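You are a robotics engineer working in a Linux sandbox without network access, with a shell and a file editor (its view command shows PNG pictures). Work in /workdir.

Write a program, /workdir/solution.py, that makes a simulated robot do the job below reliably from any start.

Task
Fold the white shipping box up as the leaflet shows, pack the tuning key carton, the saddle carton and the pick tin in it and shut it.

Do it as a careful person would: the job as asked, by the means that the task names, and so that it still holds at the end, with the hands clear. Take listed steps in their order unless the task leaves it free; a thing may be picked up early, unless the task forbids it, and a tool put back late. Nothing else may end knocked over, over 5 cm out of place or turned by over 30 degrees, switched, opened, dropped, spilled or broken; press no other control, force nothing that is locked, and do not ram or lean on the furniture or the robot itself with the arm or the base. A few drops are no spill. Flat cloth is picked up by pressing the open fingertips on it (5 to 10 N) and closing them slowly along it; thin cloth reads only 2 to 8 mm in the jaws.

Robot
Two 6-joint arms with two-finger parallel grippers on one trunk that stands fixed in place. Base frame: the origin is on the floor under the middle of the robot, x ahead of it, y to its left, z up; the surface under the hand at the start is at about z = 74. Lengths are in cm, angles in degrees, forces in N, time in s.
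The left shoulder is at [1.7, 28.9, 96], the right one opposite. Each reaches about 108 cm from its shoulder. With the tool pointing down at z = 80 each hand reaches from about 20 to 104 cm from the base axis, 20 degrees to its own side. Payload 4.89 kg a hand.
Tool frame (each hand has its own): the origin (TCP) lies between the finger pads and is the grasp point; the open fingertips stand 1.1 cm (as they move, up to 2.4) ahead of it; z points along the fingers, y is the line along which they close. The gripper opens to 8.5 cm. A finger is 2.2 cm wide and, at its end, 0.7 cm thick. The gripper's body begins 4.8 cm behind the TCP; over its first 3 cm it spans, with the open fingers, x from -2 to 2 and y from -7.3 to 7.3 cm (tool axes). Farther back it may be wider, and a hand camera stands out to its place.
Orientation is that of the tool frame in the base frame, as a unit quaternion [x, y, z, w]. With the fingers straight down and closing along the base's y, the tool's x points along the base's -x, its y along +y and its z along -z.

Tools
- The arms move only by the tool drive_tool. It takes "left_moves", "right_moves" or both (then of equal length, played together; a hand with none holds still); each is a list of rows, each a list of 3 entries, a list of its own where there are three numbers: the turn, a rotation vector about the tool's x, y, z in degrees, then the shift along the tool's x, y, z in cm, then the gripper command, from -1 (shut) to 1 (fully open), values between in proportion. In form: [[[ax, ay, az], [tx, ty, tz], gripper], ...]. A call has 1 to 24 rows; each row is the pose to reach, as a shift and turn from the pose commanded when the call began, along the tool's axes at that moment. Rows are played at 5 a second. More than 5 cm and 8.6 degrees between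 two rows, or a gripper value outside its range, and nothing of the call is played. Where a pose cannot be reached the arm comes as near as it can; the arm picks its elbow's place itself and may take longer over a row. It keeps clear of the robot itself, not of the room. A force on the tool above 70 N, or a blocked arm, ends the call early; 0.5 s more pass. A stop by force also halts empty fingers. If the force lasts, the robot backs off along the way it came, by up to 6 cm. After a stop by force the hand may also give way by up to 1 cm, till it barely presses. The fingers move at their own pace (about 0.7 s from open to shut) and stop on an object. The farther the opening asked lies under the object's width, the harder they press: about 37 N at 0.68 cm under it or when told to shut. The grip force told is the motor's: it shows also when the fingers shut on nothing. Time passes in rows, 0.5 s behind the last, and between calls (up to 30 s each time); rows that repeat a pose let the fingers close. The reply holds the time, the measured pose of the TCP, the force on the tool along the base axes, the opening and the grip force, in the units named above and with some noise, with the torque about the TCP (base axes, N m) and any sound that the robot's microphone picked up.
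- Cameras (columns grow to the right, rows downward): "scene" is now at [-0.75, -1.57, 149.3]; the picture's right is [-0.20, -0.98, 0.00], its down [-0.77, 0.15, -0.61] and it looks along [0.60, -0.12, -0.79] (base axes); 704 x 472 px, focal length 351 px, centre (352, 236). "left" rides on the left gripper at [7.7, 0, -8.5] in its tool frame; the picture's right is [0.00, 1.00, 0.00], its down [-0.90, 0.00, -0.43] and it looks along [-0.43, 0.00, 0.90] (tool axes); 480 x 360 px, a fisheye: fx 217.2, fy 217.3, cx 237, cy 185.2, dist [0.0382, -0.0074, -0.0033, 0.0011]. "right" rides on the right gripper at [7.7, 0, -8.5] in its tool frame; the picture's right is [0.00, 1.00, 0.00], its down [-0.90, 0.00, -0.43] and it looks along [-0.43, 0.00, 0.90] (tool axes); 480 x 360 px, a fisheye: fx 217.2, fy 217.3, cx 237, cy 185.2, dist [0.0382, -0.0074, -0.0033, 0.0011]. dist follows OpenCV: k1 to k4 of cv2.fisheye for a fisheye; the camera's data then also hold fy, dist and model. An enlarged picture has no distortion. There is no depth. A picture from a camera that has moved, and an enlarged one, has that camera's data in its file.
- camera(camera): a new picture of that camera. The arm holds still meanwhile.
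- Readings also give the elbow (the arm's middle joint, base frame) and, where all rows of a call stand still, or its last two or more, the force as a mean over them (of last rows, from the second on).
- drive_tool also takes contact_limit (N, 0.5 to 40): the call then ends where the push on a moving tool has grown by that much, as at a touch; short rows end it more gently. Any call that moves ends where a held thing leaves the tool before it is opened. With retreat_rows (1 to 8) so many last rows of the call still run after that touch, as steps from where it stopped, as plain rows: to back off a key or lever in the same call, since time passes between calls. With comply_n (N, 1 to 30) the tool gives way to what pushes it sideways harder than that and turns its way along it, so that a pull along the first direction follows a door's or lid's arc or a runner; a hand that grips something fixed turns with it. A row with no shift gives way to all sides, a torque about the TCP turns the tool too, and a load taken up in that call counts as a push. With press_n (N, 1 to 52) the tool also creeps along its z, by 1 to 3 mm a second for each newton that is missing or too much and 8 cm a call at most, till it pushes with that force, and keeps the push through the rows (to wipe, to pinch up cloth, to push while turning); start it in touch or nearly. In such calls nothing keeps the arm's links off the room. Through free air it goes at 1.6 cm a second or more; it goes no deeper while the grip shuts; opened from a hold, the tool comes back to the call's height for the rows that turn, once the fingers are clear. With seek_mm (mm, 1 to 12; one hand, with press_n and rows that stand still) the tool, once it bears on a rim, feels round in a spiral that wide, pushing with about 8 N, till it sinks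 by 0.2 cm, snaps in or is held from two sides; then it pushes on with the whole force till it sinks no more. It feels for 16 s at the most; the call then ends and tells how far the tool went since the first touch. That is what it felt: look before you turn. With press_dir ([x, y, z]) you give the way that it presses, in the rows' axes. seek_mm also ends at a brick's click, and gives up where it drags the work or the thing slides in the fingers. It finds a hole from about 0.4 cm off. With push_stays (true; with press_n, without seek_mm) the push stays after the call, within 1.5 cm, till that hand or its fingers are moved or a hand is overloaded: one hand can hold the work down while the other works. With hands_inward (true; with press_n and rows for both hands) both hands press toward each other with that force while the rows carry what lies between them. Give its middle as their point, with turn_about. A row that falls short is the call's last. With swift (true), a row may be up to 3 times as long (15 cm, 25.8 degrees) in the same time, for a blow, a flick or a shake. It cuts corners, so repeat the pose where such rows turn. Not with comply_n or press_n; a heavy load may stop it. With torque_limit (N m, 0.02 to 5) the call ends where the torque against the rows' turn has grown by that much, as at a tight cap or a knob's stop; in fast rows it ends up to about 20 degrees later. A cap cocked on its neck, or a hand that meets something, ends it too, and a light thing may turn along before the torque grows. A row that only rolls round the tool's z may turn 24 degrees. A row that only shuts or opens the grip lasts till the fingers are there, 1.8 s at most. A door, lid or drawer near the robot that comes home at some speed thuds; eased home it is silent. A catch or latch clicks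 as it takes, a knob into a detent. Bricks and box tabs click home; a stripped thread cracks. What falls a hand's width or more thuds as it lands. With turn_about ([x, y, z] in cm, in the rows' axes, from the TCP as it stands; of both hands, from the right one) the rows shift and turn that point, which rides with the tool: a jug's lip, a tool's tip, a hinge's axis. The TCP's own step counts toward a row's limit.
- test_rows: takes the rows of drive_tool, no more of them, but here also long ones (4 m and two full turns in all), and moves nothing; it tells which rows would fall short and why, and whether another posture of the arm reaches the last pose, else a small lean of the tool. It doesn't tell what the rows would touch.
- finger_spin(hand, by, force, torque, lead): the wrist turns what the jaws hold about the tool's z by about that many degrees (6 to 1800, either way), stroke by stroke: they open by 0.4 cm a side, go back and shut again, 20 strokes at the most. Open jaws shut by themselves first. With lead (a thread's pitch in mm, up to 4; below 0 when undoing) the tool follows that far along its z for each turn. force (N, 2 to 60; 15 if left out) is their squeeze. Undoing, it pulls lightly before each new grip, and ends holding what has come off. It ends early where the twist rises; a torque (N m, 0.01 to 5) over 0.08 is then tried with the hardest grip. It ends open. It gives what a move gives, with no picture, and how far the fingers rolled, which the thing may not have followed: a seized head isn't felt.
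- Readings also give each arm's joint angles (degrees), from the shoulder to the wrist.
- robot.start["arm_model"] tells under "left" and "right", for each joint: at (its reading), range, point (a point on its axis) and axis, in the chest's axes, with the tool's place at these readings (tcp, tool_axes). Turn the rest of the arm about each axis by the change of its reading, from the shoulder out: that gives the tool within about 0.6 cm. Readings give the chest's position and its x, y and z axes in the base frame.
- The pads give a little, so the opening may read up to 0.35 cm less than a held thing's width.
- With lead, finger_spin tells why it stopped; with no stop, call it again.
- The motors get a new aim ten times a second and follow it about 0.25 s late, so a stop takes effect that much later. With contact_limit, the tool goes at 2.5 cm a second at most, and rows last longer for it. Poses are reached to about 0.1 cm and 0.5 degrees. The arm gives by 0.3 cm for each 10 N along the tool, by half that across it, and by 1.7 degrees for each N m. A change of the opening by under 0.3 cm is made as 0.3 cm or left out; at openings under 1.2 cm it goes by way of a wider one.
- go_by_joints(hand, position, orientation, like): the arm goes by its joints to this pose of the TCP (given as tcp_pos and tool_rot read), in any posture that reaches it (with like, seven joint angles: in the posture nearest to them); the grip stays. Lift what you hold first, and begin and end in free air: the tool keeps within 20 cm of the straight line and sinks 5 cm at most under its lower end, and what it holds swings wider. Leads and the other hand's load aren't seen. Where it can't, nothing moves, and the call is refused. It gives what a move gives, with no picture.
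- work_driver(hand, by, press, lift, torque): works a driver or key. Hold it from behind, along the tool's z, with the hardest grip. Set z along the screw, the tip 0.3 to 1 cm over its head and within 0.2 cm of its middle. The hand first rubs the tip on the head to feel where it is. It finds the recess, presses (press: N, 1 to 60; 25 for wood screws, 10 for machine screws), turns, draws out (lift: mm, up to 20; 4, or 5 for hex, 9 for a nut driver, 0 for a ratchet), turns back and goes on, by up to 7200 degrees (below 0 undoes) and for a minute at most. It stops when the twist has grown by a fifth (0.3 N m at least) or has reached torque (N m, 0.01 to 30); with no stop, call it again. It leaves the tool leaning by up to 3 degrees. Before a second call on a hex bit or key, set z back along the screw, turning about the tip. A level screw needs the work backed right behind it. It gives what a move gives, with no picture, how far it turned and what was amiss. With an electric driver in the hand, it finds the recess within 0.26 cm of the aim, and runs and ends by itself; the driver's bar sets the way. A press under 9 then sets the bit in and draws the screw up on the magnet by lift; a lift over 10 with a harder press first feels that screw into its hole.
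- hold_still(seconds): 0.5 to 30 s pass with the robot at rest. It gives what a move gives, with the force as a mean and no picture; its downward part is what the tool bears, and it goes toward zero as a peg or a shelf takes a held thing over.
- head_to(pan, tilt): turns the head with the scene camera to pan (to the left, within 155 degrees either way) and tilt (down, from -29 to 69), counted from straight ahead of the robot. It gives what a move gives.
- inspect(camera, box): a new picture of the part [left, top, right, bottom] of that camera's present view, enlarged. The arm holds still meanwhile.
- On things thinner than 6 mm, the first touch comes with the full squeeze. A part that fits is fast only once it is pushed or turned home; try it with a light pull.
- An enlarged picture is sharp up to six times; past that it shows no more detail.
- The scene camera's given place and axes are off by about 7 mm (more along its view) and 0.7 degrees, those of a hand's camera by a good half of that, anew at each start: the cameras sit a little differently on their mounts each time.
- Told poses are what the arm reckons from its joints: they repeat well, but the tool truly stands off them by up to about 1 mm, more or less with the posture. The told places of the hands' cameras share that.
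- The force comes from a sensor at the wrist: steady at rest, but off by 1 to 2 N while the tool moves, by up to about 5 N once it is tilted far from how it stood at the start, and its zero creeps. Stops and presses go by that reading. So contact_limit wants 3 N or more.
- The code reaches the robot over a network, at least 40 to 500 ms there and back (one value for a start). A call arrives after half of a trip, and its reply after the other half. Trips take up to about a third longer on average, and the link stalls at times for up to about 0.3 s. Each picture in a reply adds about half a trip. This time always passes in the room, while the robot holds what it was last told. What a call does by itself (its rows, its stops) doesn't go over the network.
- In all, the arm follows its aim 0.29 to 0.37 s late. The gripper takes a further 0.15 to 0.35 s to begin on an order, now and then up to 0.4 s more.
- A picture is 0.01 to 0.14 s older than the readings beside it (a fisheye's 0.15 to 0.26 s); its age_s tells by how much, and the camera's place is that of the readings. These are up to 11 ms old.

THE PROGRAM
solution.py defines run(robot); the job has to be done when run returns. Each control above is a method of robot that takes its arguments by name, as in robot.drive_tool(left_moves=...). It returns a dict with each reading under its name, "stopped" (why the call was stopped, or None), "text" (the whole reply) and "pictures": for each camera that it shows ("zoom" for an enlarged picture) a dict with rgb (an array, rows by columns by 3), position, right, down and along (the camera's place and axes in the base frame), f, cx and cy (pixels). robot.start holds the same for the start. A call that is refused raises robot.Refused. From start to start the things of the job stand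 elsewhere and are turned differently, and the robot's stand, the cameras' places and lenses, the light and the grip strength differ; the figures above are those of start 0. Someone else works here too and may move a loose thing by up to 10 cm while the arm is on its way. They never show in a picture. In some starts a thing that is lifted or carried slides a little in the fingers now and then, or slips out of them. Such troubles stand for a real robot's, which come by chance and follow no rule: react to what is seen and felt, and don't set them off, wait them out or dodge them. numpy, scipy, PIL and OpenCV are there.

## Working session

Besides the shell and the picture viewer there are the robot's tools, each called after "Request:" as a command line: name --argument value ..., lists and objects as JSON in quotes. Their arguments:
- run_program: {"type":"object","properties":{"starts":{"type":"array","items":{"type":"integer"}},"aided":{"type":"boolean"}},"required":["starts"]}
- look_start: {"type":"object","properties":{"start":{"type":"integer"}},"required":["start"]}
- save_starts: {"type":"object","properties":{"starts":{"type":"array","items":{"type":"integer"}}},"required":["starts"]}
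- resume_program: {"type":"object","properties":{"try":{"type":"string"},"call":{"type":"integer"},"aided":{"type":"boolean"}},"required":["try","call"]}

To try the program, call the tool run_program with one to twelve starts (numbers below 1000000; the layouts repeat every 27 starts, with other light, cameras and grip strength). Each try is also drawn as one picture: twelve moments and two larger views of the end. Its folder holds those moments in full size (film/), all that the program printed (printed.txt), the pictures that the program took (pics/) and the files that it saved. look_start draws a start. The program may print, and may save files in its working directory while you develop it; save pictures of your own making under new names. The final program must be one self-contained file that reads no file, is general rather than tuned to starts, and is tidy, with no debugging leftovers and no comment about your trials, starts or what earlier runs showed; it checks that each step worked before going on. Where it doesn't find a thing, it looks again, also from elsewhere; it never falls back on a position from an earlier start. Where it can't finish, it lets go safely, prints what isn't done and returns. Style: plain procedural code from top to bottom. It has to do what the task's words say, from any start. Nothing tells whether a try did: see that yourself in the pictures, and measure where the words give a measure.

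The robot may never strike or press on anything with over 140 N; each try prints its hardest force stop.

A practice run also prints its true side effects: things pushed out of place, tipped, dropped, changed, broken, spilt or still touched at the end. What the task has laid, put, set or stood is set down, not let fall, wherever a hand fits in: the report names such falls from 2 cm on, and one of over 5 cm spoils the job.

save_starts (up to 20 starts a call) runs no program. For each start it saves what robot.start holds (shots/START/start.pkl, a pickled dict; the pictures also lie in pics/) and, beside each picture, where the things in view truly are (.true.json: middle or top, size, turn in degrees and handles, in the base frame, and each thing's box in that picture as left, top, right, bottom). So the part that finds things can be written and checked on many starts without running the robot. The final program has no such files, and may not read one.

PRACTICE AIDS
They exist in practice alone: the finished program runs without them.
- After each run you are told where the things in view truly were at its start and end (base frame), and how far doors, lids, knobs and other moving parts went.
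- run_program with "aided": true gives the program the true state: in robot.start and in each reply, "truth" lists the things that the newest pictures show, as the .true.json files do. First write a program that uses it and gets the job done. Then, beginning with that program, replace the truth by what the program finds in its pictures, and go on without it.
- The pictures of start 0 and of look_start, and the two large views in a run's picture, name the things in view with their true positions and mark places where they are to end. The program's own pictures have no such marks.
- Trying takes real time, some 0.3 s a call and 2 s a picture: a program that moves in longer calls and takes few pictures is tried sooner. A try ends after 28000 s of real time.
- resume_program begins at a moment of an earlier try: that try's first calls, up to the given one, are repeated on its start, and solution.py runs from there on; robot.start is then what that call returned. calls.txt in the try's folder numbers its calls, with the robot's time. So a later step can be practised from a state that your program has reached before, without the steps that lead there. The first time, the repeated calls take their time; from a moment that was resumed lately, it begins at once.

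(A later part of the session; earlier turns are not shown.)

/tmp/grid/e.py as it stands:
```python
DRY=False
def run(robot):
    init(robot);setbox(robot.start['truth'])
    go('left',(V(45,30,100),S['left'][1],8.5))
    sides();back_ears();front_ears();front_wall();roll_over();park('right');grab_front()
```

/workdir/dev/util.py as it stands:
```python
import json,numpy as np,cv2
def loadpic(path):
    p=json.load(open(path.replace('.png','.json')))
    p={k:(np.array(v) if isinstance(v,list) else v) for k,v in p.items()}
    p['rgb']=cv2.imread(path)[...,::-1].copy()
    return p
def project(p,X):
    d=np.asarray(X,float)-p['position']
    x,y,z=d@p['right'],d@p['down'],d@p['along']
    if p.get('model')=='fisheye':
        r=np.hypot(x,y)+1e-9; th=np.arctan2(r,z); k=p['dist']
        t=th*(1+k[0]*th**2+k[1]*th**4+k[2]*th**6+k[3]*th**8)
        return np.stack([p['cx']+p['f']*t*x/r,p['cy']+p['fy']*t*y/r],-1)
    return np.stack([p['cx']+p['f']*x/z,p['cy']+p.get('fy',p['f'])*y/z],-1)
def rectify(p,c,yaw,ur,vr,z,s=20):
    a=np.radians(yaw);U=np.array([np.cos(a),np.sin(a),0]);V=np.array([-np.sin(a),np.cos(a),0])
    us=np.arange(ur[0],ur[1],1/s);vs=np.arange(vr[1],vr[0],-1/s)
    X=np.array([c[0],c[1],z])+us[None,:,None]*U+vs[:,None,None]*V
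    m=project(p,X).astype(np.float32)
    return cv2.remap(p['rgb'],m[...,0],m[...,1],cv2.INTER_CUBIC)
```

```bash
cd /workdir; cat dev/p6_pack.py dev/p7_run.py dev/hook.py
```

```text
# ---------------------------------------------------------------- packing

# size: along the pads, between the pads, height. colour: the channel that
# stands out, and by how much. slot: (u, v, turn) in the box, chosen so that the
# fingers clear the walls and the items before, and the wings and flap go in.
ITEMS = {
    "pick tin": dict(size=(5.2, 5.2, 1.9), round=True, colour=(1, 1.12), slot=(-4.2, -0.6, -21)),
    "tuning key carton": dict(size=(8, 4.5, 2.4), round=False, colour=(0, 1.85), slot=(2.8, -1.1, 0)),
    "saddle carton": dict(size=(4, 6, 2), round=False, colour=(2, 1.08), slot=(0.7, 3.8, 90)),
}
COMPASS = np.array([cos(np.arange(0, 360, 10)), sin(np.arange(0, 360, 10))])
GRIP_HEIGHT = 0.7


def item_points(item):
    """Points round the top and the bottom of an item, from the middle of its bottom."""
    ring = COMPASS.T if item["round"] else np.array([(x, y) for x in (-1, -0.5, 0, 0.5, 1) for y in (-1, 0, 1)])
    return np.array([(x / 2, y / 2, z) for x, y in ring for z in (0, 1)]) * item["size"]


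def fit_item(picture, item, points_at, guesses, pull=0):
    """Fit points_at(parameters) to each patch of the item's colour: [(miss in cm, parameters)].

    pull draws the parameters toward zero.
    """
    index, ratio = item["colour"]
    rgb = cv2.GaussianBlur(picture["rgb"], (0, 0), 0.6)
    mask = rgb[..., index] > ratio * np.delete(rgb, index, axis=2).max(2) + 4
    contours, _ = cv2.findContours(cv2.morphologyEx(mask.astype(np.uint8), cv2.MORPH_CLOSE, np.ones((3, 3), np.uint8)),
                                   cv2.RETR_EXTERNAL, cv2.CHAIN_APPROX_SIMPLE)
    fits = []
    for contour in contours:
        if cv2.contourArea(cv2.convexHull(contour)) < 40:
            continue
        extent = (contour[:, 0] @ COMPASS).max(0) + 0.4
        for guess in guesses:
            result = least_squares(lambda values: np.r_[(project(picture, points_at(values)) @ COMPASS).max(0) - extent,
                                                        pull * values], guess, max_nfev=25)
            distance = np.linalg.norm(points_at(result.x).mean(0) - picture["position"])
            fits.append((np.sqrt(np.mean(result.fun ** 2)) * distance / picture["f"], result.x))
    return sorted(fits, key=lambda fit: fit[0])


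def see_item(item, camera, base=0.0):
    """The place of an item that lies flat, base cm over the table, or None if the camera does not show it."""
    wait(0.5)
    picture, points = take(camera), item_points(item) + base * UP
    middle = picture["position"] + picture["along"] * (TABLE - picture["position"][2]) / picture["along"][2]
    guesses = [vec(*middle[:2], yaw) for yaw in ((0,) if item["round"] else (0, 60, 120))]
    for miss, place in fit_item(picture, item, lambda place: placed(points, place), guesses):
        distance = np.linalg.norm(placed(np.zeros(3), place) - picture["position"])
        if miss < min(0.02 * distance, 1.5) and room("on table", place) > 0 and place[1] > -42:
            return place
    return None


def find_item(name):
    """Look for an item with the left hand: where the head saw it, then over several parts of the table."""
    rough = see_item(ITEMS[name], "scene")
    spots = [(45, 10), (72, 12), (70, -15), (45, -15), (82, 20)]
    if rough is not None:
        spots.insert(0, (min(rough[0], 80), rough[1]))
    for x, y in spots:
        rise("left", 20)
        go("left", (vec(x, y, TABLE + 26), pointing_down(0), 8.5))
        place = see_item(ITEMS[name], "left")
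        if place is not None:
            return place
    raise Trouble(f"the {name} is not to be seen")


def hard_to_take(places):
    """Whether the upright left hand cannot reach these places or would brush the leaflet there."""
    return (spare_reach("left", places) < 2) | (room("from large things", places) < 10)


def gripping(item, place, height, width, tilt):
    """The left hand's pose at an item, the fingertips this high. A tilted hand leans toward its shoulder."""
    if tilt:
        yaw = -30 if item["round"] else np.clip(wrapped(place[2] + 35, 180) - 35, -65, -15)
    else:
        yaw = 0 if item["round"] else wrapped(place[2] + 15, 180) - 15
    rotation = pointing_down(yaw) @ turn_about(V, -tilt)
    return vec(*place[:2], TABLE + height) - rotation[:, 2] * tip_length(item["size"][1]), rotation, width


def item_held():
    """Whether something keeps the left jaws from closing to the opening asked."""
    return reading("left", "width") > S["left"][2] + 0.15


def grip_item(item, place, tilt=0):
    """Grip an item gently, after two closer looks at it. Gives where it lies, or None."""
    width = item["size"][1]
    wide = min(width + 2.2, 8.5)
    for height, limit in ((11, 6), (6.5, 1.5)):
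        go("left", gripping(item, place, height, wide, tilt))
        seen = see_item(item, "left")
        if seen is None or np.linalg.norm(seen[:2] - place[:2]) > limit:
            return None
        place = vec(*seen[:2], place[2] + wrapped(seen[2] - place[2], 180))
    go("left", gripping(item, place, 4, wide, tilt), step=2)
    if go("left", gripping(item, place, GRIP_HEIGHT, wide, tilt), step=1, contact_limit=4):
        go("left", *[gripping(item, place, GRIP_HEIGHT, width - 0.35, tilt)] * 4)
        if item_held():
            return place
    go("left", *[shifted("left", 0, wide)] * 3, shifted("left", 8 * UP, wide), step=2)
    return None


def carry(*poses, **options):
    return go("left", *poses, carrying=True, **options) and item_held()


def set_down(item, pose_at):
    """Lower the held item by pose_at(height) until it touches, then open a little and lift the hand."""
    if carry(pose_at(0.5), step=0.5, contact_limit=4):
        carry(pose_at(-1.2), step=0.12, contact_limit=3)
    loose = item["size"][1] + 0.7
    go("left", *[shifted("left", 0, loose)] * 4, shifted("left", 9 * UP, loose), step=1.5)


def fetch(item, place):
    """Take an item with the hand leaning back, and set it down on a free spot where it is easy to take."""
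    along, across, height = item["size"]
    if abs(wrapped(place[2] + 35, 180)) > 45 + 2 * (along - across):
        item, place = dict(item, size=(across, along, height)), place + (0, 0, 90)
    place = grip_item(item, place, 25)
    if place is None:
        return
    spots = place_grid(np.arange(40, 85.0), np.arange(-20, 25.0), [place[2]])
    free = np.minimum(room("clear", spots), np.linalg.norm(spots[:, :2] - S["box"][:2], axis=1) - 13)
    spot = spots[np.argmax(np.minimum(free, 7) - 0.05 * np.linalg.norm(spots - place, axis=1)
                           - 10 * hard_to_take(spots + (3, -1, 0)))]

    def over(point, height):
        return gripping(item, point, GRIP_HEIGHT + height, S["left"][2], 25)

    if carry(over(place, 3.5), step=2) and carry(over(spot, 3.5), step=3):
        set_down(item, lambda height: over(spot, height))


def seat_in_hand(item, values):
    """The middle of the item's bottom and its axes in the tool frame, given how it has slid and tipped."""
    axes = turn_about(V, values[2]) @ np.diag([1.0, -1, -1])
    middle = vec(values[0], 0, values[1] + tip_length(item["size"][1]) + GRIP_HEIGHT - item["size"][2] / 2)
    return middle - axes[:, 2] * item["size"][2] / 2, axes


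def see_in_hand(item):
    """How far the item has slid along the tool's x and z and tipped about its y, or None."""
    def points_at(values):
        bottom, axes = seat_in_hand(item, values)
        return position + (bottom + item_points(item) @ axes.T) @ rotation.T

    wait(0.5)
    position, rotation = measured("left")
    fits = fit_item(take("left"), item, points_at, [np.zeros(3)], pull=vec(0, 0, 1))
    if fits and fits[0][0] < 0.3 and np.all(np.abs(fits[0][1]) < (3.5, 2.5, 60)):
        return fits[0][1]
    return None


def over_slot(item, slid, height):
    """The left hand's pose that holds the item level, this high over its place on the box floor."""
    u, v, turn = item["slot"]
    bottom, axes = seat_in_hand(item, slid)
    rotation = box_axes() @ turn_about(UP, turn) @ axes.T
    return placed(vec(u, v, CARD + height), S["box"]) - rotation @ bottom, rotation, S["left"][2]


def put_in_box(item):
    """Lift the gripped item over the box and lower it into its place, watching how it sits in the fingers."""
    def slid_by(last):
        now = see_in_hand(item)
        return last if now is None else now - (0 if gripped is None else gripped)

    gripped = see_in_hand(item)
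    if not carry(shifted("left", 7 * UP), step=2):
        return
    slid = slid_by(np.zeros(3))
    if not carry(over_slot(item, slid, 6.5), step=3):
        return
    track(tray, "left", "scene")
    slid = slid_by(slid)
    if carry(over_slot(item, slid, 6.5)) and carry(over_slot(item, slid, 2.8), step=1, contact_limit=4):
        slid = slid_by(slid)
    if item_held():
        set_down(item, lambda height: over_slot(item, slid, height))


def is_packed(item):
    """Whether the left camera shows the item inside the box, clear of the walls."""
    rise("left", 14)
    go("left", at((-2, 0, 17), lean(V, 0, U), 8.5))
    track(tray, "left")
    place = see_item(item, "left", CARD)
    if place is None:
        return False
    corners = np.array([in_box(point) for point in placed(item_points(item), place)])
    return bool(np.all(np.abs(corners[:, :2] - (0, 0.4)) < (7.5, 6.8)))


def pack(name):
    """Pick an item up, carry it over the box and set it down in its place."""
    item, place = ITEMS[name], find_item(name)
    if hard_to_take(place):
        fetch(item, place)
        place = find_item(name)
    if hard_to_take(place) or grip_item(item, place) is None:
        return False
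    put_in_box(item)
    return is_packed(item)


# ---------------------------------------------------------------- shutting

def on_lid(lid):
    """Shut fingertips on the outside of the lid, with the back wall upright."""
    rotation, across = lean(V, 45, U), rising(180 + lid)
    return at(lid_hinge(90) + 7.3 * rising(90 + lid) - across * (CARD / 2 + tip_reach(rotation, across)), rotation)


def straddling(lid):
    """The open hand with one finger behind the back wall and the other on the lid."""
    rear, width = vec(0, 7.85, 3.9), 8.4
    for tilt in np.arange(60, 0, -0.1):
        front = rear + width * rising(180 - tilt)
        if min((front + out * rising(180 - tilt) + up * rising(90 - tilt) - lid_hinge(90)) @ rising(lid)
               for out, up in ((0, 0), (0.3, 0), (0.72, 0.6))) < CARD / 2:
            break
    return at((rear + front) / 2, lean(V, tilt, U), width)


def shut_lid():
    """Bring the lid over with the right hand while the left steadies the tray and tucks the flap in."""
    approach("left", (0, -7.4, 10), lean(-V, 40, U), 0, tray, "scene")
    go("left", at((0, -7.3, 6.2), lean(-V, 40, U)), step=2)
    press("left", 12, push_stays=True)
    rotation = lean(V, 45, U)
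    swing = [push_point(vec(0, 7.65, CARD / 2), V, 19.6, rotation, a, 2) for a in np.linspace(24, 88, 18)]
    go("right", at(swing[0] + (0, 6, 16), rotation), at(swing[0] + (0, 5, 3), rotation))
    go("right", *[at(point, rotation) for point in swing])
    go("right", *[on_lid(a) for a in np.linspace(0, 35, 8)], straddling(45), step=1)

    rotation = lean(-V, 50, U)
    resync("left")
    go("left", shifted("left", 2 * UP), at((0, -10, 7.5), rotation), step=1)
    resync("left")
    go("left", at((0, -9.5, 3.5), rotation), at((0, -8.1, 3.5), rotation), step=1)
    go("right", *[straddling(a) for a in np.linspace(45, 66, 12)], contact_limit=8)
    go("left", at((0, -12, 4.5), rotation), at((0, -12, 9), rotation), step=1)
    track(tray, "left", "scene")

    def tucking(flap):
        across = rising(246 + flap)
        return at(flap_hinge(90, 66) + 3.3 * rising(156 + flap)
                  - across * (CARD / 2 + tip_reach(rotation, across)), rotation)

    go("left", *[tucking(a) for a in np.linspace(45, 98, 14)])
    angles = np.linspace(66, 81, 12)
    move({"right": [straddling(a) for a in angles],
          "left": [at((0, np.interp(a, [66, 72, 76, 81], [-6.35, -6.6, -6.75, -7.1]),
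                       np.interp(a, [66, 74], [8.1, 6.6])), rotation) for a in angles]}, contact_limit=10)
    go("left", at((0, -12, 10), rotation), step=1)
    go("right", *[straddling(a) for a in np.linspace(81, 91, 10)], contact_limit=15)
    wait(10)
    back = box_axes() @ V / 2
    go("right", shifted("right", back + UP), shifted("right", back + 14 * UP), step=1)
    return is_shut()


def is_shut():
    """Whether the lid stays down: seen aslant, nothing stands out past the far wall or the front wall."""
    go("left", at((0, -12, 16), lean(V, 0, U), 8.5))
    park("right")
    go("left", at((6, 0, 14), lean(V, 0, U), 8.5))
    wait(5)
    track(tray, "left", "scene")
    picture = take("left")
    far = outline([(8.1, -7), (8.1, -2)], z=5.45)
    front = outline([(0, -7.7), (5, -7.7)], z=5.6)
    S["note"] = [edge_score(picture, placed(edges, S["box"]), gap) / len(edges)
                 for edges, gap in ((far[len(far) // 2:], 1), (front[:len(front) // 2], 0.4))]
    return min(S["note"]) > 0.5


# ---------------------------------------------------------------- the job

def survey():
    move({hand: [shifted(hand, UP * max(0, 100 - S[hand][0][2])), (vec(*PARKED[hand]), pointing_down(0), 8.5)]
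          for hand in HANDS})
    calibrate_cameras()
    map_table(take("scene"))


def fold_tray():
    fold_sides()
    fold_ears()
    persist("folding the front wall", fold_front)
    persist("pressing the tabs home", click_tabs)


def pack_items():
    park("right")
    for name in ITEMS:
        persist(f"packing the {name}", pack, name)


def shut_box():
    persist("shutting the lid", shut_lid)


def let_go():
    """Open both hands and lift them clear."""
    for hand in HANDS:
        try:
            resync(hand)
            width = min(float(reading(hand, "width")) + 1.5, 8.5)
            go(hand, *[shifted(hand, 0, width)] * 3)
            lift_off(hand, 4)
            rise(hand, 24)
        except (Trouble, S["robot"].Refused) as trouble:
            print(f"The {hand} hand could not be lifted clear: {trouble}.")


def run(robot):
    S.clear()
    S.update(robot=robot, reply=robot.start)
    for hand in HANDS:
        S[hand] = (*measured(hand), float(reading(hand, "width")))
    steps = [("find the box", survey), ("move it to free room", move_blank), ("fold the tray", fold_tray),
             ("fold the lid", fold_lid), ("pack the items", pack_items), ("shut the box", shut_box)]
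    try:
        while steps:
            steps[0][1]()
            steps.pop(0)
        print("The box is folded, packed and shut.")
    except (Trouble, robot.Refused) as trouble:
        print(f"Stopped: {trouble}. Not done: {', '.join(name for name, _ in steps)}.")
    let_go()


# ======== DEV HOOK ========
np.set_printoptions(precision=2,suppress=True,linewidth=220)
T={}
def _note(r):
    for t in r.get('truth',[]): T[t['name'].replace('white shipping box','').strip() or 'box']=dict(t,time=r.get('time_s',getattr(S.get('robot'),'t',0)))
class _Robot:
    def __init__(s,r): s.r=r;s.start=r.start;s.Refused=r.Refused;s.n=0;s.t=0;_note(r.start)
    def __getattr__(s,n):
        def f(**k):
            r=getattr(s.r,n)(**k);s.n+=1;_note(r);s.t=r.get('time_s',s.t)
            x=[l for l in r['text'].split('\n') if 'heard' in l.lower() or 'short' in l.lower()]
            if x or (r['stopped'] and not('contact_limit' in k and 'as was asked' in r['stopped'] and s.quiet())): print(f'    [{s.n}] {(r["stopped"] or "")[:90]}',*[l[:100] for l in x],s.where())
            return r
        return f
    def where(s):
        import traceback
        return '>'.join(f'{f.name}:{f.lineno}' for f in traceback.extract_stack() if 'solution' in f.filename and f.name[0]!='_' and f.name not in('move','go','run','persist','f','where'))
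    def quiet(s): return 'pad_by_edge' in s.where() or 'set_down' in s.where()
def _tb(): return vec(*T['box']['centre'][:2],T['box']['yaw']) if 'box' in T else None
def _angles(*names): return ' '.join(f"{k}={t['now']:.0f}" for k,t in T.items() if 'now' in t and abs(t['now'])>.8 and any(n in k for n in names) and t['time']>S['robot'].t-1.5)
_track=track
def track(edges,*c):
    m=_track(edges,*c)
    e=wrapped(S['box']-_tb()) if T else ''
    if (m>.4 and 'push_blank' not in S['robot'].where()) or (T and (np.abs(e)>(.15,.15,.8)).any()) or VERBOSE: print(f"  [{S['robot'].n}] track {c} {S['box']} moved {m:.2f} err {e} sup {S.get('sup',0):.0f}",S['robot'].where().split('>')[-2:-1])
    return m
_fit_box=fit_box
def fit_box(*a):
    p,q=_fit_box(*a);S['sup']=q;return p,q
_persist=persist
def persist(what,step,*a):
    def _step(*a):
        S.pop('note',None);ok=step(*a);names={'side':['side'],'ear':['ear'],'front wall':['wall','side'],'tabs':['wall'],'lid':['lid','back wall'],'shutting':['wall','side'],'wing':['lid','back wall'],'flap':['lid','back wall']}
        n=[x for k,v in names.items() if k in what for x in v]
        if T and n: S['robot'].camera(camera='scene')
        print(f"[{S['robot'].n}] t={S['robot'].t:.0f} {what}{a}: {ok} {S.get('note','')}",_angles(*n))
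        if T and 'packing' in what: t=T[a[0]];print('    in box',in_box(vec(*t['centre'])),wrapped(t['yaw']-S['box'][2],180),t['tilt'])
        return ok
    _persist(what,_step,*a)
_cal=calibrate_cameras
def calibrate_cameras():
    _cal();print(f"[{S['robot'].n}] calibrated",S['box'],wrapped(S['box']-_tb()) if T else '',*S['fix'].values())
_push=push_blank
def push_blank(p,n):
    a=S['box'].copy();e=a
    for _ in range(n): e=pushed(e,p)[0]
    _push(p,n);print(f"  [{S['robot'].n}] push {p} {n}: {a} -> {S['box']} model {e} m={work_margin(S['box']):.1f}")
_see=see_item
def see_item(item,c,base=0.):
    p=_see(item,c,base);n=[k for k in ITEMS if ITEMS[k]['colour']==item['colour']][0]
    print(f"  [{S['robot'].n}] see {n} {c} {p}",*([p[:2]-T[n]['centre'][:2],round(wrapped(p[2]-T[n]['yaw'],90),1)] if T and p is not None and n in T else []));return p
_seat=see_in_hand
def see_in_hand(item):
    r=_seat(item);print(f"  [{S['robot'].n}] in hand {r} w={reading('left','width')} f={reading('left','gripper_force')}");return r
def resume(robot,box,fix,**k):
    robot=_Robot(robot);S.clear();S.update(robot=robot,reply=robot.start,box=vec(*box),fix={c:vec(*f) for c,f in zip(HANDS+('scene',),fix)},**k)
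    for hand in HANDS: S[hand] = (*measured(hand), float(reading(hand, "width")))
    return robot
_run=run
VERBOSE=False
def run(robot): _run(_Robot(robot))
```

```bash
cd /workdir; cat /tmp/off.py; cat dev/tile.py; cat dev/e.py; cat runs/044_start8/printed.txt | tail -40; ls runs/044_start8 runs/044_start8/film
```

```text
import sys;sys.path.insert(0,'/workdir/dev')
import util,glob,numpy as np,cv2
src=''.join(open(f'/workdir/dev/{p}.py').read() for p in 'p1_base p2_move p3_vision p4_plan p5_fold p6_pack p7_run'.split())
exec(compile(src,'sol','exec'),globals())
np.set_printoptions(precision=2,suppress=True,linewidth=200)
FIX={'038_start20':dict(left=[0.01,-0.07,0.19,0.19,0.08,-0.18],right=[-0.57,0.06,0.33,-0.04,-0.12,0.11],scene=[-0.01,0.24,-0.45,-0.3,0.12,0.17]),
'038_start1':dict(left=[0.45,-0.48,-0.2,0.05,0.17,0.36],right=[0.03,0.24,0.3,-0.02,0.27,0.06],scene=[-0.51,0.33,-0.18,-0.35,-0.17,0.48])}
def fixof(run):
    if run in FIX: return FIX[run]
    import re
    l=[l for l in open(f'/workdir/runs/{run}/printed.txt') if 'calibrated' in l][-1]
    g=[np.array(x.split(),float) for x in re.findall(r'\[([-\d\. e]+)\]',l)]
    return dict(zip(('left','right','scene'),[x for x in g if len(x)==6]))
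def pic(run,n,fix=None):
    f=glob.glob(f'/workdir/runs/{run}/pics/{n:03d}_*.png')[0];cam=f[:-4].split('_')[-1]
    p=util.loadpic(f);p['camera']=cam;p['rgb']=p['rgb'].astype(np.float32)+1
    return corrected(p,np.array((fix or fixof(run))[cam]))
def draw(p,pts,s=2,col=(0,255,0)):
    im=cv2.resize(np.clip(p['rgb'],0,255).astype(np.uint8)[...,::-1],None,fx=s,fy=s,interpolation=cv2.INTER_CUBIC).copy()
    for x,y in (project(p,pts)+.5)*s: cv2.circle(im,(int(x),int(y)),1,col,-1)
    return im
import sys,glob,cv2,numpy as np,os
# tile.py runprefix cols name name ... (names = prefixes of pictures, or film/NN)
run=glob.glob('/workdir/runs/'+sys.argv[1])[0];cols=int(sys.argv[2]);ims=[]
for n in sys.argv[3:]:
    for f in sorted(glob.glob(f"{run}/{n if '/' in n else 'pics/'+n}*.png")):
        im=cv2.imread(f);s=360/im.shape[0];im=cv2.resize(im,None,fx=s,fy=s,interpolation=cv2.INTER_AREA);c=np.zeros((360,540,3),np.uint8);c[:,:min(540,im.shape[1])]=im[:,:540]
        cv2.putText(c,os.path.basename(f)[:-4],(5,22),0,.7,(0,255,255),2);ims.append(c)
while len(ims)%cols: ims.append(np.zeros_like(ims[0]))
cv2.imwrite('/tmp/a.png',np.vstack([np.hstack(ims[i:i+cols]) for i in range(0,len(ims),cols)]));print(len(ims))
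def run(robot):
    resume(robot,(58.93,-12.67,106.31),np.zeros((3,6)))
    h='right';S[h]=(*S[h][:2],0.);shift=vec(20.33,-20.33);end=S['box']
    for _ in range(10): end = dragged(end, 22, shift / 10)
    print(end)
    try:
        go(h, (S[h][0] + np.r_[shift / 0.85, 0], pointing_down(end[2] - S["box"][2]), 0), step=1.5, press_n=6)
    except Trouble as e: pass
    print('\n'.join(l for l in S['reply']['text'].split('\n') if not l.startswith(('left','chest','head'))))
  [333] see pick tin scene [79.82 -0.09 18.17] [ 0.02 -0.09] -43.8
  [337] see pick tin left [79.86 -0.01 75.49] [ 0.06 -0.01] 13.5
  [340] see pick tin left [79.89  0.01 15.6 ] [0.09 0.01] 43.6
  [343] see pick tin left [79.9   0.01  5.43] [0.1  0.01] 33.4
  [348] in hand [-0.21  0.32  1.63] w=5.12 f=18.0
  [351] in hand [-0.23  0.37  1.47] w=5.12 f=18.3
  [355] track ('left', 'scene') [ 53.94 -18.08 178.1 ] moved 0.12 err [0.24 0.02 0.1 ] sup 37 ['put_in_box:1173']
  [357] in hand [-0.22  0.3   1.52] w=5.12 f=18.4
  [361] in hand [-0.25  0.27  0.92] w=5.12 f=18.4
  [370] see pick tin left [ 58.21 -17.68  13.09] [ 0.11 -0.08] -25.9
[370] t=626 packing the pick tin('pick tin',): True  
    in box [-4.36 -0.57  1.3 ] -48.95291587447986 0
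  [372] see tuning key carton scene [ 50.47  -2.12 160.9 ] [ 0.27 -0.12] -1.1
  [376] see tuning key carton left [ 50.29  -2.04 161.51] [ 0.09 -0.04] -0.5
  [379] see tuning key carton left [ 50.31  -2.12 161.53] [ 0.11 -0.12] -0.5
  [382] see tuning key carton left [ 50.32  -2.1  161.55] [ 0.12 -0.1 ] -0.4
  [387] in hand [-0.24  0.57  0.84] w=4.48 f=10.6
  [390] in hand [-0.19  0.52  0.33] w=4.48 f=9.9
  [396] in hand [-0.28  0.86  1.05] w=4.48 f=10.1
  [400] in hand [-0.33  0.75  0.22] w=4.48 f=10.2
  [409] see tuning key carton left [ 51.01 -17.05 180.22] [ 0.21 -0.25] 2.2
[409] t=668 packing the tuning key carton('tuning key carton',): True  
    in box [ 2.97 -1.1   1.5 ] -0.016610026294245017 0
  [411] see saddle carton scene [ 66.61  -1.02 133.84] [-0.09 -0.02] 5.8
  [415] see saddle carton left [ 66.73  -1.12 128.48] [ 0.03 -0.12] 0.5
  [418] see saddle carton left [ 66.77  -1.16 -51.76] [ 0.07 -0.16] 0.2
  [421] see saddle carton left [ 66.79  -1.17 128.11] [ 0.09 -0.17] 0.1
  [426] in hand [-0.21  0.41  1.34] w=5.95 f=9.0
  [429] in hand [-0.17  0.45  1.21] w=5.95 f=9.3
  [433] track ('left', 'scene') [ 54.   -18.14 178.06] moved 0.30 err [ 0.3  -0.04  0.06] sup 36 ['put_in_box:1173']
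  [435] in hand [-0.05  0.16  0.18] w=5.95 f=9.2
  [439] in hand [-0.14  0.4   0.5 ] w=5.95 f=8.9
  [448] see saddle carton left [ 53.31 -22.15  88.61] [ 0.11 -0.05] 0.6
[448] t=714 packing the saddle carton('saddle carton',): True  
    in box [0.39 4.09 1.3 ] 0.003653913798643771 0
  [452] track ('left', 'scene') [ 54.01 -18.07 178.15] moved 0.29 err [0.31 0.03 0.15] sup 38 ['approach:431']
  [464] track ('left', 'scene') [ 54.06 -18.7  178.25] moved 0.63 err [0.36 0.   0.25] sup 29 ['shut_lid:1242']
    [466] stopped in row 10 (right hand): the force on the tool changed by as much as was asked; the shut_box:1300>shut_lid:1251
[480] t=786 shutting the lid(): True [np.float32(0.798883), np.float32(0.948102)] right side=90 right lid wing=88 back wall=45 lid=50 front wall=90 wall top=86 lid flap=34 inner wall=94 left lid wing=89
The box is folded, packed and shut.
runs/044_start8:
calls.txt
film
film.png
pics
printed.txt
solution.py

runs/044_start8/film:
00_0s.png
01_56s.png
02_109s.png
03_192s.png
04_295s.png
05_371s.png
06_406s.png
07_500s.png
08_608s.png
09_695s.png
10_784s.png
11_793s.png
```

```bash
cd /workdir; tail -40 runs/044_start8/calls.txt | cut -c1-260; ls runs/044_start8/pics | tail -12; echo; tail -8 runs/044_start2/printed.txt; ls runs/044_start2/pics | tail -10;  tail -8 runs/041_start24/printed.txt
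```

```text
446 713.0 s camera
447 714.5 s hold_still
448 714.6 s camera
449 716.6 s drive_tool
450 717.7 s hold_still
451 717.8 s camera
452 717.9 s camera
453 719.6 s drive_tool
454 721.1 s drive_tool
455 723.9 s drive_tool
456 728.4 s drive_tool
457 733.0 s drive_tool
458 734.9 s drive_tool
459 737.0 s drive_tool
460 740.3 s drive_tool
461 743.0 s drive_tool
462 744.1 s hold_still
463 744.2 s camera
464 744.4 s camera
465 748.6 s drive_tool
466 751.5 s drive_tool
467 753.7 s drive_tool
468 757.0 s drive_tool
469 767.6 s hold_still
470 771.3 s drive_tool
471 773.4 s drive_tool
472 774.4 s drive_tool
473 777.3 s drive_tool
474 778.8 s drive_tool
475 784.4 s hold_still
476 785.5 s hold_still
477 785.6 s camera
478 785.8 s camera
479 786.4 s camera
480 786.6 s camera
481 788.0 s drive_tool
482 789.3 s drive_tool
483 790.4 s drive_tool
484 791.7 s drive_tool
485 793.1 s drive_tool
498_left.json
498_left.png
499_scene.json
499_scene.png
513_left.json
513_left.png
514_scene.json
514_scene.png
515_left.json
515_left.png
516_scene.json
516_scene.png

    in box [0.62 4.31 1.3 ] -0.585599386222782 0
  [459] track ('left', 'scene') [ 53.92 -16.89 178.86] moved 0.18 err [-0.08  0.31 -0.14] sup 28 ['approach:431']
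  [471] track ('left', 'scene') [ 54.2 -17.2 179. ] moved 0.43 err [ 0.2  0.3 -0. ] sup 29 ['shut_lid:1242']
    [473] stopped in row 11 (right hand): the force on the tool changed by as much as was asked; the shut_box:1300>shut_lid:1251
    [475] stopped in row 10 (right hand): the force on the tool changed by as much as was asked; the shut_box:1300>shut_lid:1255
  [485] track ('left', 'scene') [ 54.15 -17.28 178.81] moved 0.11 err [ 0.05  0.22 -0.19] sup 35 ['is_shut:1268']
[487] t=924 shutting the lid(): True [np.float32(0.7998744), np.float32(1.0)] front wall=90 right lid wing=89 wall top=87 inner wall=92 lid=48 lid flap=44 back wall=45 right side=90 left lid wing=89
The box is folded, packed and shut.
506_scene.json
506_scene.png
519_left.json
519_left.png
520_scene.json
520_scene.png
521_left.json
521_left.png
522_scene.json
522_scene.png
[465] t=795 shutting the lid(): False [np.float32(0.9492394), np.float32(0.018966064)] right lid wing=89 back wall=88 lid=91 right side=90 inner wall=93 lid flap=88 wall top=86 front wall=90 left lid wing=89
  [481] track ('left', 'scene') [ 53.46 -17.6  177.5 ] moved 1.15 err [-0.54  0.2   0.5 ] sup 37 ['shut_lid:1201']
  [495] track ('left', 'scene') [ 53.58 -18.88 176.92] moved 1.29 err [-0.02  0.12 -0.08] sup 49 ['is_shut:1227']
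[497] t=868 shutting the lid(): False [np.float32(0.86620635), np.float32(0.0)] right lid wing=89 back wall=88 lid=95 right side=90 inner wall=93 lid flap=85 wall top=86 front wall=90
  [513] track ('left', 'scene') [ 53.69 -19.92 176.9 ] moved 1.07 err [ 0.09  0.08 -0.1 ] sup 25 ['shut_lid:1201']
  [527] track ('left', 'scene') [ 53.63 -21.11 176.97] moved 1.19 err [ 0.03  0.09 -0.03] sup 47 ['is_shut:1227']
[529] t=941 shutting the lid(): False [np.float32(0.85418355), np.float32(0.0)] right lid wing=88 back wall=88 lid=95 right side=90 inner wall=93 lid flap=85 wall top=86 front wall=90
Stopped: shutting the lid did not work. Not done: shut the box.
```

```bash
cd /workdir; python3 dev/tile.py 044_start8 3 498 499 513 515 film/10 film/11
```

```text
6
```

View /tmp/a.png

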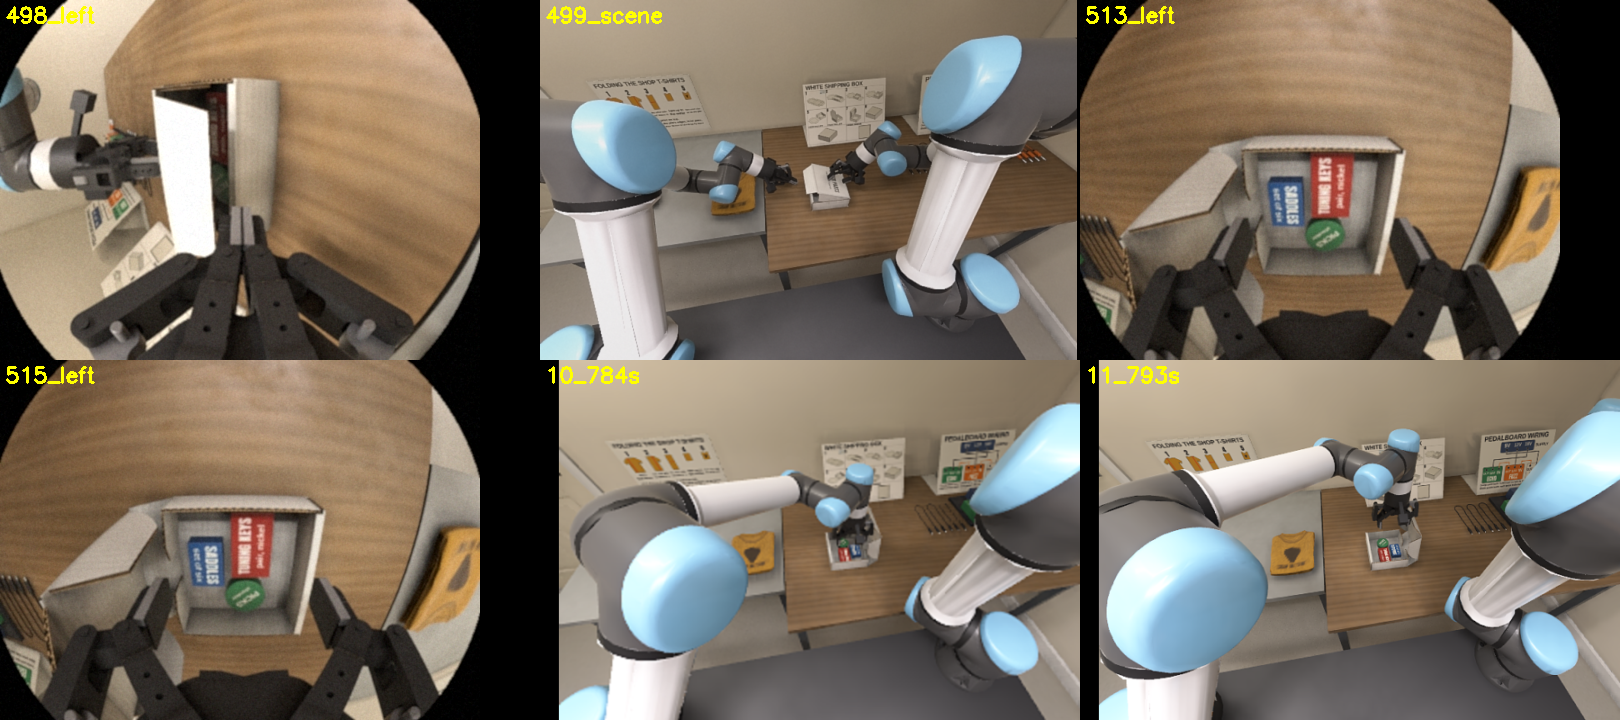

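```bash
cd /workdir; grep calibrated runs/044_start{8,2,20,26,6}/printed.txt; grep -n "packing the saddle" runs/044_start2/printed.txt; python3 - <<'E'
import json,glob
t=json.load(open(glob.glob('/workdir/shots/8/pics/*scene*.true.json')[0]))
t=t if isinstance(t,list) else t.get('things',t)
for x in t: print(str(x)[:260])
E
```

```text
runs/044_start8/printed.txt:[33] calibrated [ 68.11 -27.81 178.89] [ 0.01  0.09 -0.11] [-0.23  0.21 -0.5   0.07 -0.05 -0.2 ] [ 0.35 -0.06  0.37  0.21  0.06 -0.05] [ 0.1  -0.34 -0.01  0.03 -0.26 -0.27]
runs/044_start2/printed.txt:[33] calibrated [ 66.14 -17.77  49.28] [0.04 0.13 0.28] [-0.23  0.07 -0.32  0.05 -0.5   0.37] [-0.21  0.06 -0.2   0.04 -0.33  0.33] [-0.47 -0.02  0.25 -0.28  0.21 -0.  ]
runs/044_start20/printed.txt:[33] calibrated [ 64.39 -13.26  82.82] [-0.01 -0.16 -0.18] [-0.02 -0.07  0.19  0.18  0.07 -0.23] [-0.6   0.1   0.35 -0.05 -0.09  0.07] [ 0.02  0.25 -0.45 -0.29  0.1   0.13]
runs/044_start26/printed.txt:[33] calibrated [ 60.94 -14.74  77.39] [ 0.04 -0.04  0.39] [ 0.21  0.04 -0.67  0.09 -0.28  0.23] [-0.07  0.14  0.28 -0.08 -0.02 -0.05] [ 0.02 -0.12  0.66 -0.   -0.2   0.12]
runs/044_start6/printed.txt:[33] calibrated [ 59.   -12.66 106.27] [-0.1  -0.06  0.27] [-0.23 -0.18  0.29  0.09  0.16  0.45] [ 0.31 -0.    0.09 -0.17  0.05  0.05] [ 0.17 -0.58  1.75  0.16 -0.15 -0.2 ]
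70:[455] t=846 packing the saddle carton('saddle carton',): True  
{'name': 'white shipping box', 'centre': [68.1, -27.9, 74.1], 'size': [16.3, 15.3, 0.3], 'yaw': 179.0, 'tilt': 0, 'foot_top_z': [74.0, 74.3], 'box': [349, 205, 401, 242]}
{'name': 'tuning key carton', 'centre': [50.2, -2.0, 75.2], 'size': [8.0, 4.5, 2.4], 'yaw': 162.0, 'tilt': 0, 'foot_top_z': [74.0, 76.4], 'box': [303, 261, 322, 287]}
{'name': 'white shipping box inside', 'top': [68.1, -28.0, 74.3], 'size': [13.6, 11.6], 'yaw': 179.0}
{'name': 'saddle carton', 'centre': [66.7, -1.0, 75.0], 'size': [6.0, 4.0, 2.0], 'yaw': -142.0, 'tilt': 0, 'foot_top_z': [74.0, 76.0], 'box': [292, 228, 313, 246]}
{'name': 'pick tin', 'centre': [91.9, -2.4, 74.9], 'size': [5.2, 5.2, 1.9], 'yaw': -28.0, 'tilt': 0, 'foot_top_z': [74.0, 75.9], 'box': [291, 186, 304, 197]}
{'name': 'folded yellow t-shirt', 'centre': [60.2, 20.5, 77.1], 'size': [18.9, 22.9, 2.1], 'yaw': -89.0, 'tilt': 0, 'foot_top_z': [75.8, 78.3], 'box': [207, 234, 267, 296]}
{'name': 'white shipping box right back ear', 'centre': [57.1, -37.9, 74.1], 'handles': [[57.5, -40.2, 74.1]], 'moves': 'turns', 'axis': [-1.0, 0.02, 0.0], 'pivot': [57.1, -35.0, 74.1], 'now': 0.0, 'shut_open': [90.0, 0.0], 'box': [401, 233, 420, 246]}
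{'name': 'white shipping box right side', 'centre': [57.3, -27.7, 74.1], 'moves': 'turns', 'axis': [0.02, 1.0, 0.0], 'pivot': [59.9, -27.7, 74.1], 'now': -0.0, 'shut_open': [90.0, 0.0], 'box': [360, 235, 405, 254]}
{'name': 'folded yellow t-shirt', 'centre': [60.5, 20.9, 75.0], 'size': [18.9, 22.9, 2.1], 'yaw': -91.0, 'tilt': 0, 'foot_top_z': [73.8, 76.2], 'box': [206, 240, 266, 298]}
{'name': 'white shipping box right lid wing', 'centre': [58.0, -48.1, 74.1], 'handles': [[56.3, -49.4, 74.1]], 'moves': 'turns', 'axis': [0.02, 1.0, 0.0], 'pivot': [60.0, -47.9, 74.1], 'now': 0.0, 'shut_open': [90.0, 0.0], 'box': [416, 225, 451, 238]}
{'name': 'white shipping box back wall', 'centre': [67.9, -38.2, 74.1], 'moves': 'turns', 'axis': [-1.0, 0.02, 0.0], 'pivot': [67.9, -35.5, 74.1], 'now': -0.0, 'shut_open': [90.0, 0.0], 'box': [387, 202, 415, 235]}
{'name': 'white shipping box right front ear', 'centre': [57.5, -17.4, 74.1], 'handles': [[57.9, -15.2, 74.1]], 'moves': 'turns', 'axis': [1.0, -0.02, 0.0], 'pivot': [57.3, -20.3, 74.1], 'now': -0.0, 'shut_open': [90.0, 0.0], 'box': [344, 243, 364, 256]}
{'name': 'white shipping box lid', 'centre': [67.7, -48.0, 74.1], 'moves': 'turns', 'axis': [-1.0, 0.02, 0.0], 'pivot': [67.8, -40.8, 74.1], 'now': 0.0, 'shut_open': [90.0, 0.0], 'box': [401, 198, 451, 232]}
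{'name': 'white shipping box front wall', 'centre': [68.3, -17.5, 74.1], 'moves': 'turns', 'axis': [1.0, -0.02, 0.0], 'pivot': [68.2, -20.2, 74.1], 'now': -0.0, 'shut_open': [90.0, 0.0], 'box': [336, 210, 359, 245]}
{'name': 'white shipping box wall top', 'centre': [68.3, -14.6, 74.1], 'moves': 'turns', 'axis': [1.0, -0.02, 0.0], 'pivot': [68.3, -14.9, 74.1], 'now': -0.0, 'shut_open': [90.0, 0.0], 'box': [334, 213, 344, 245]}
{'name': 'black power plug', 'centre': [59.4, -60.8, 74.6], 'size': [1.2, 1.2, 4.8], 'yaw': -90.0, 'tilt': 90, 'foot_top_z': [73.8, 75.3], 'box': [463, 217, 470, 227]}
```

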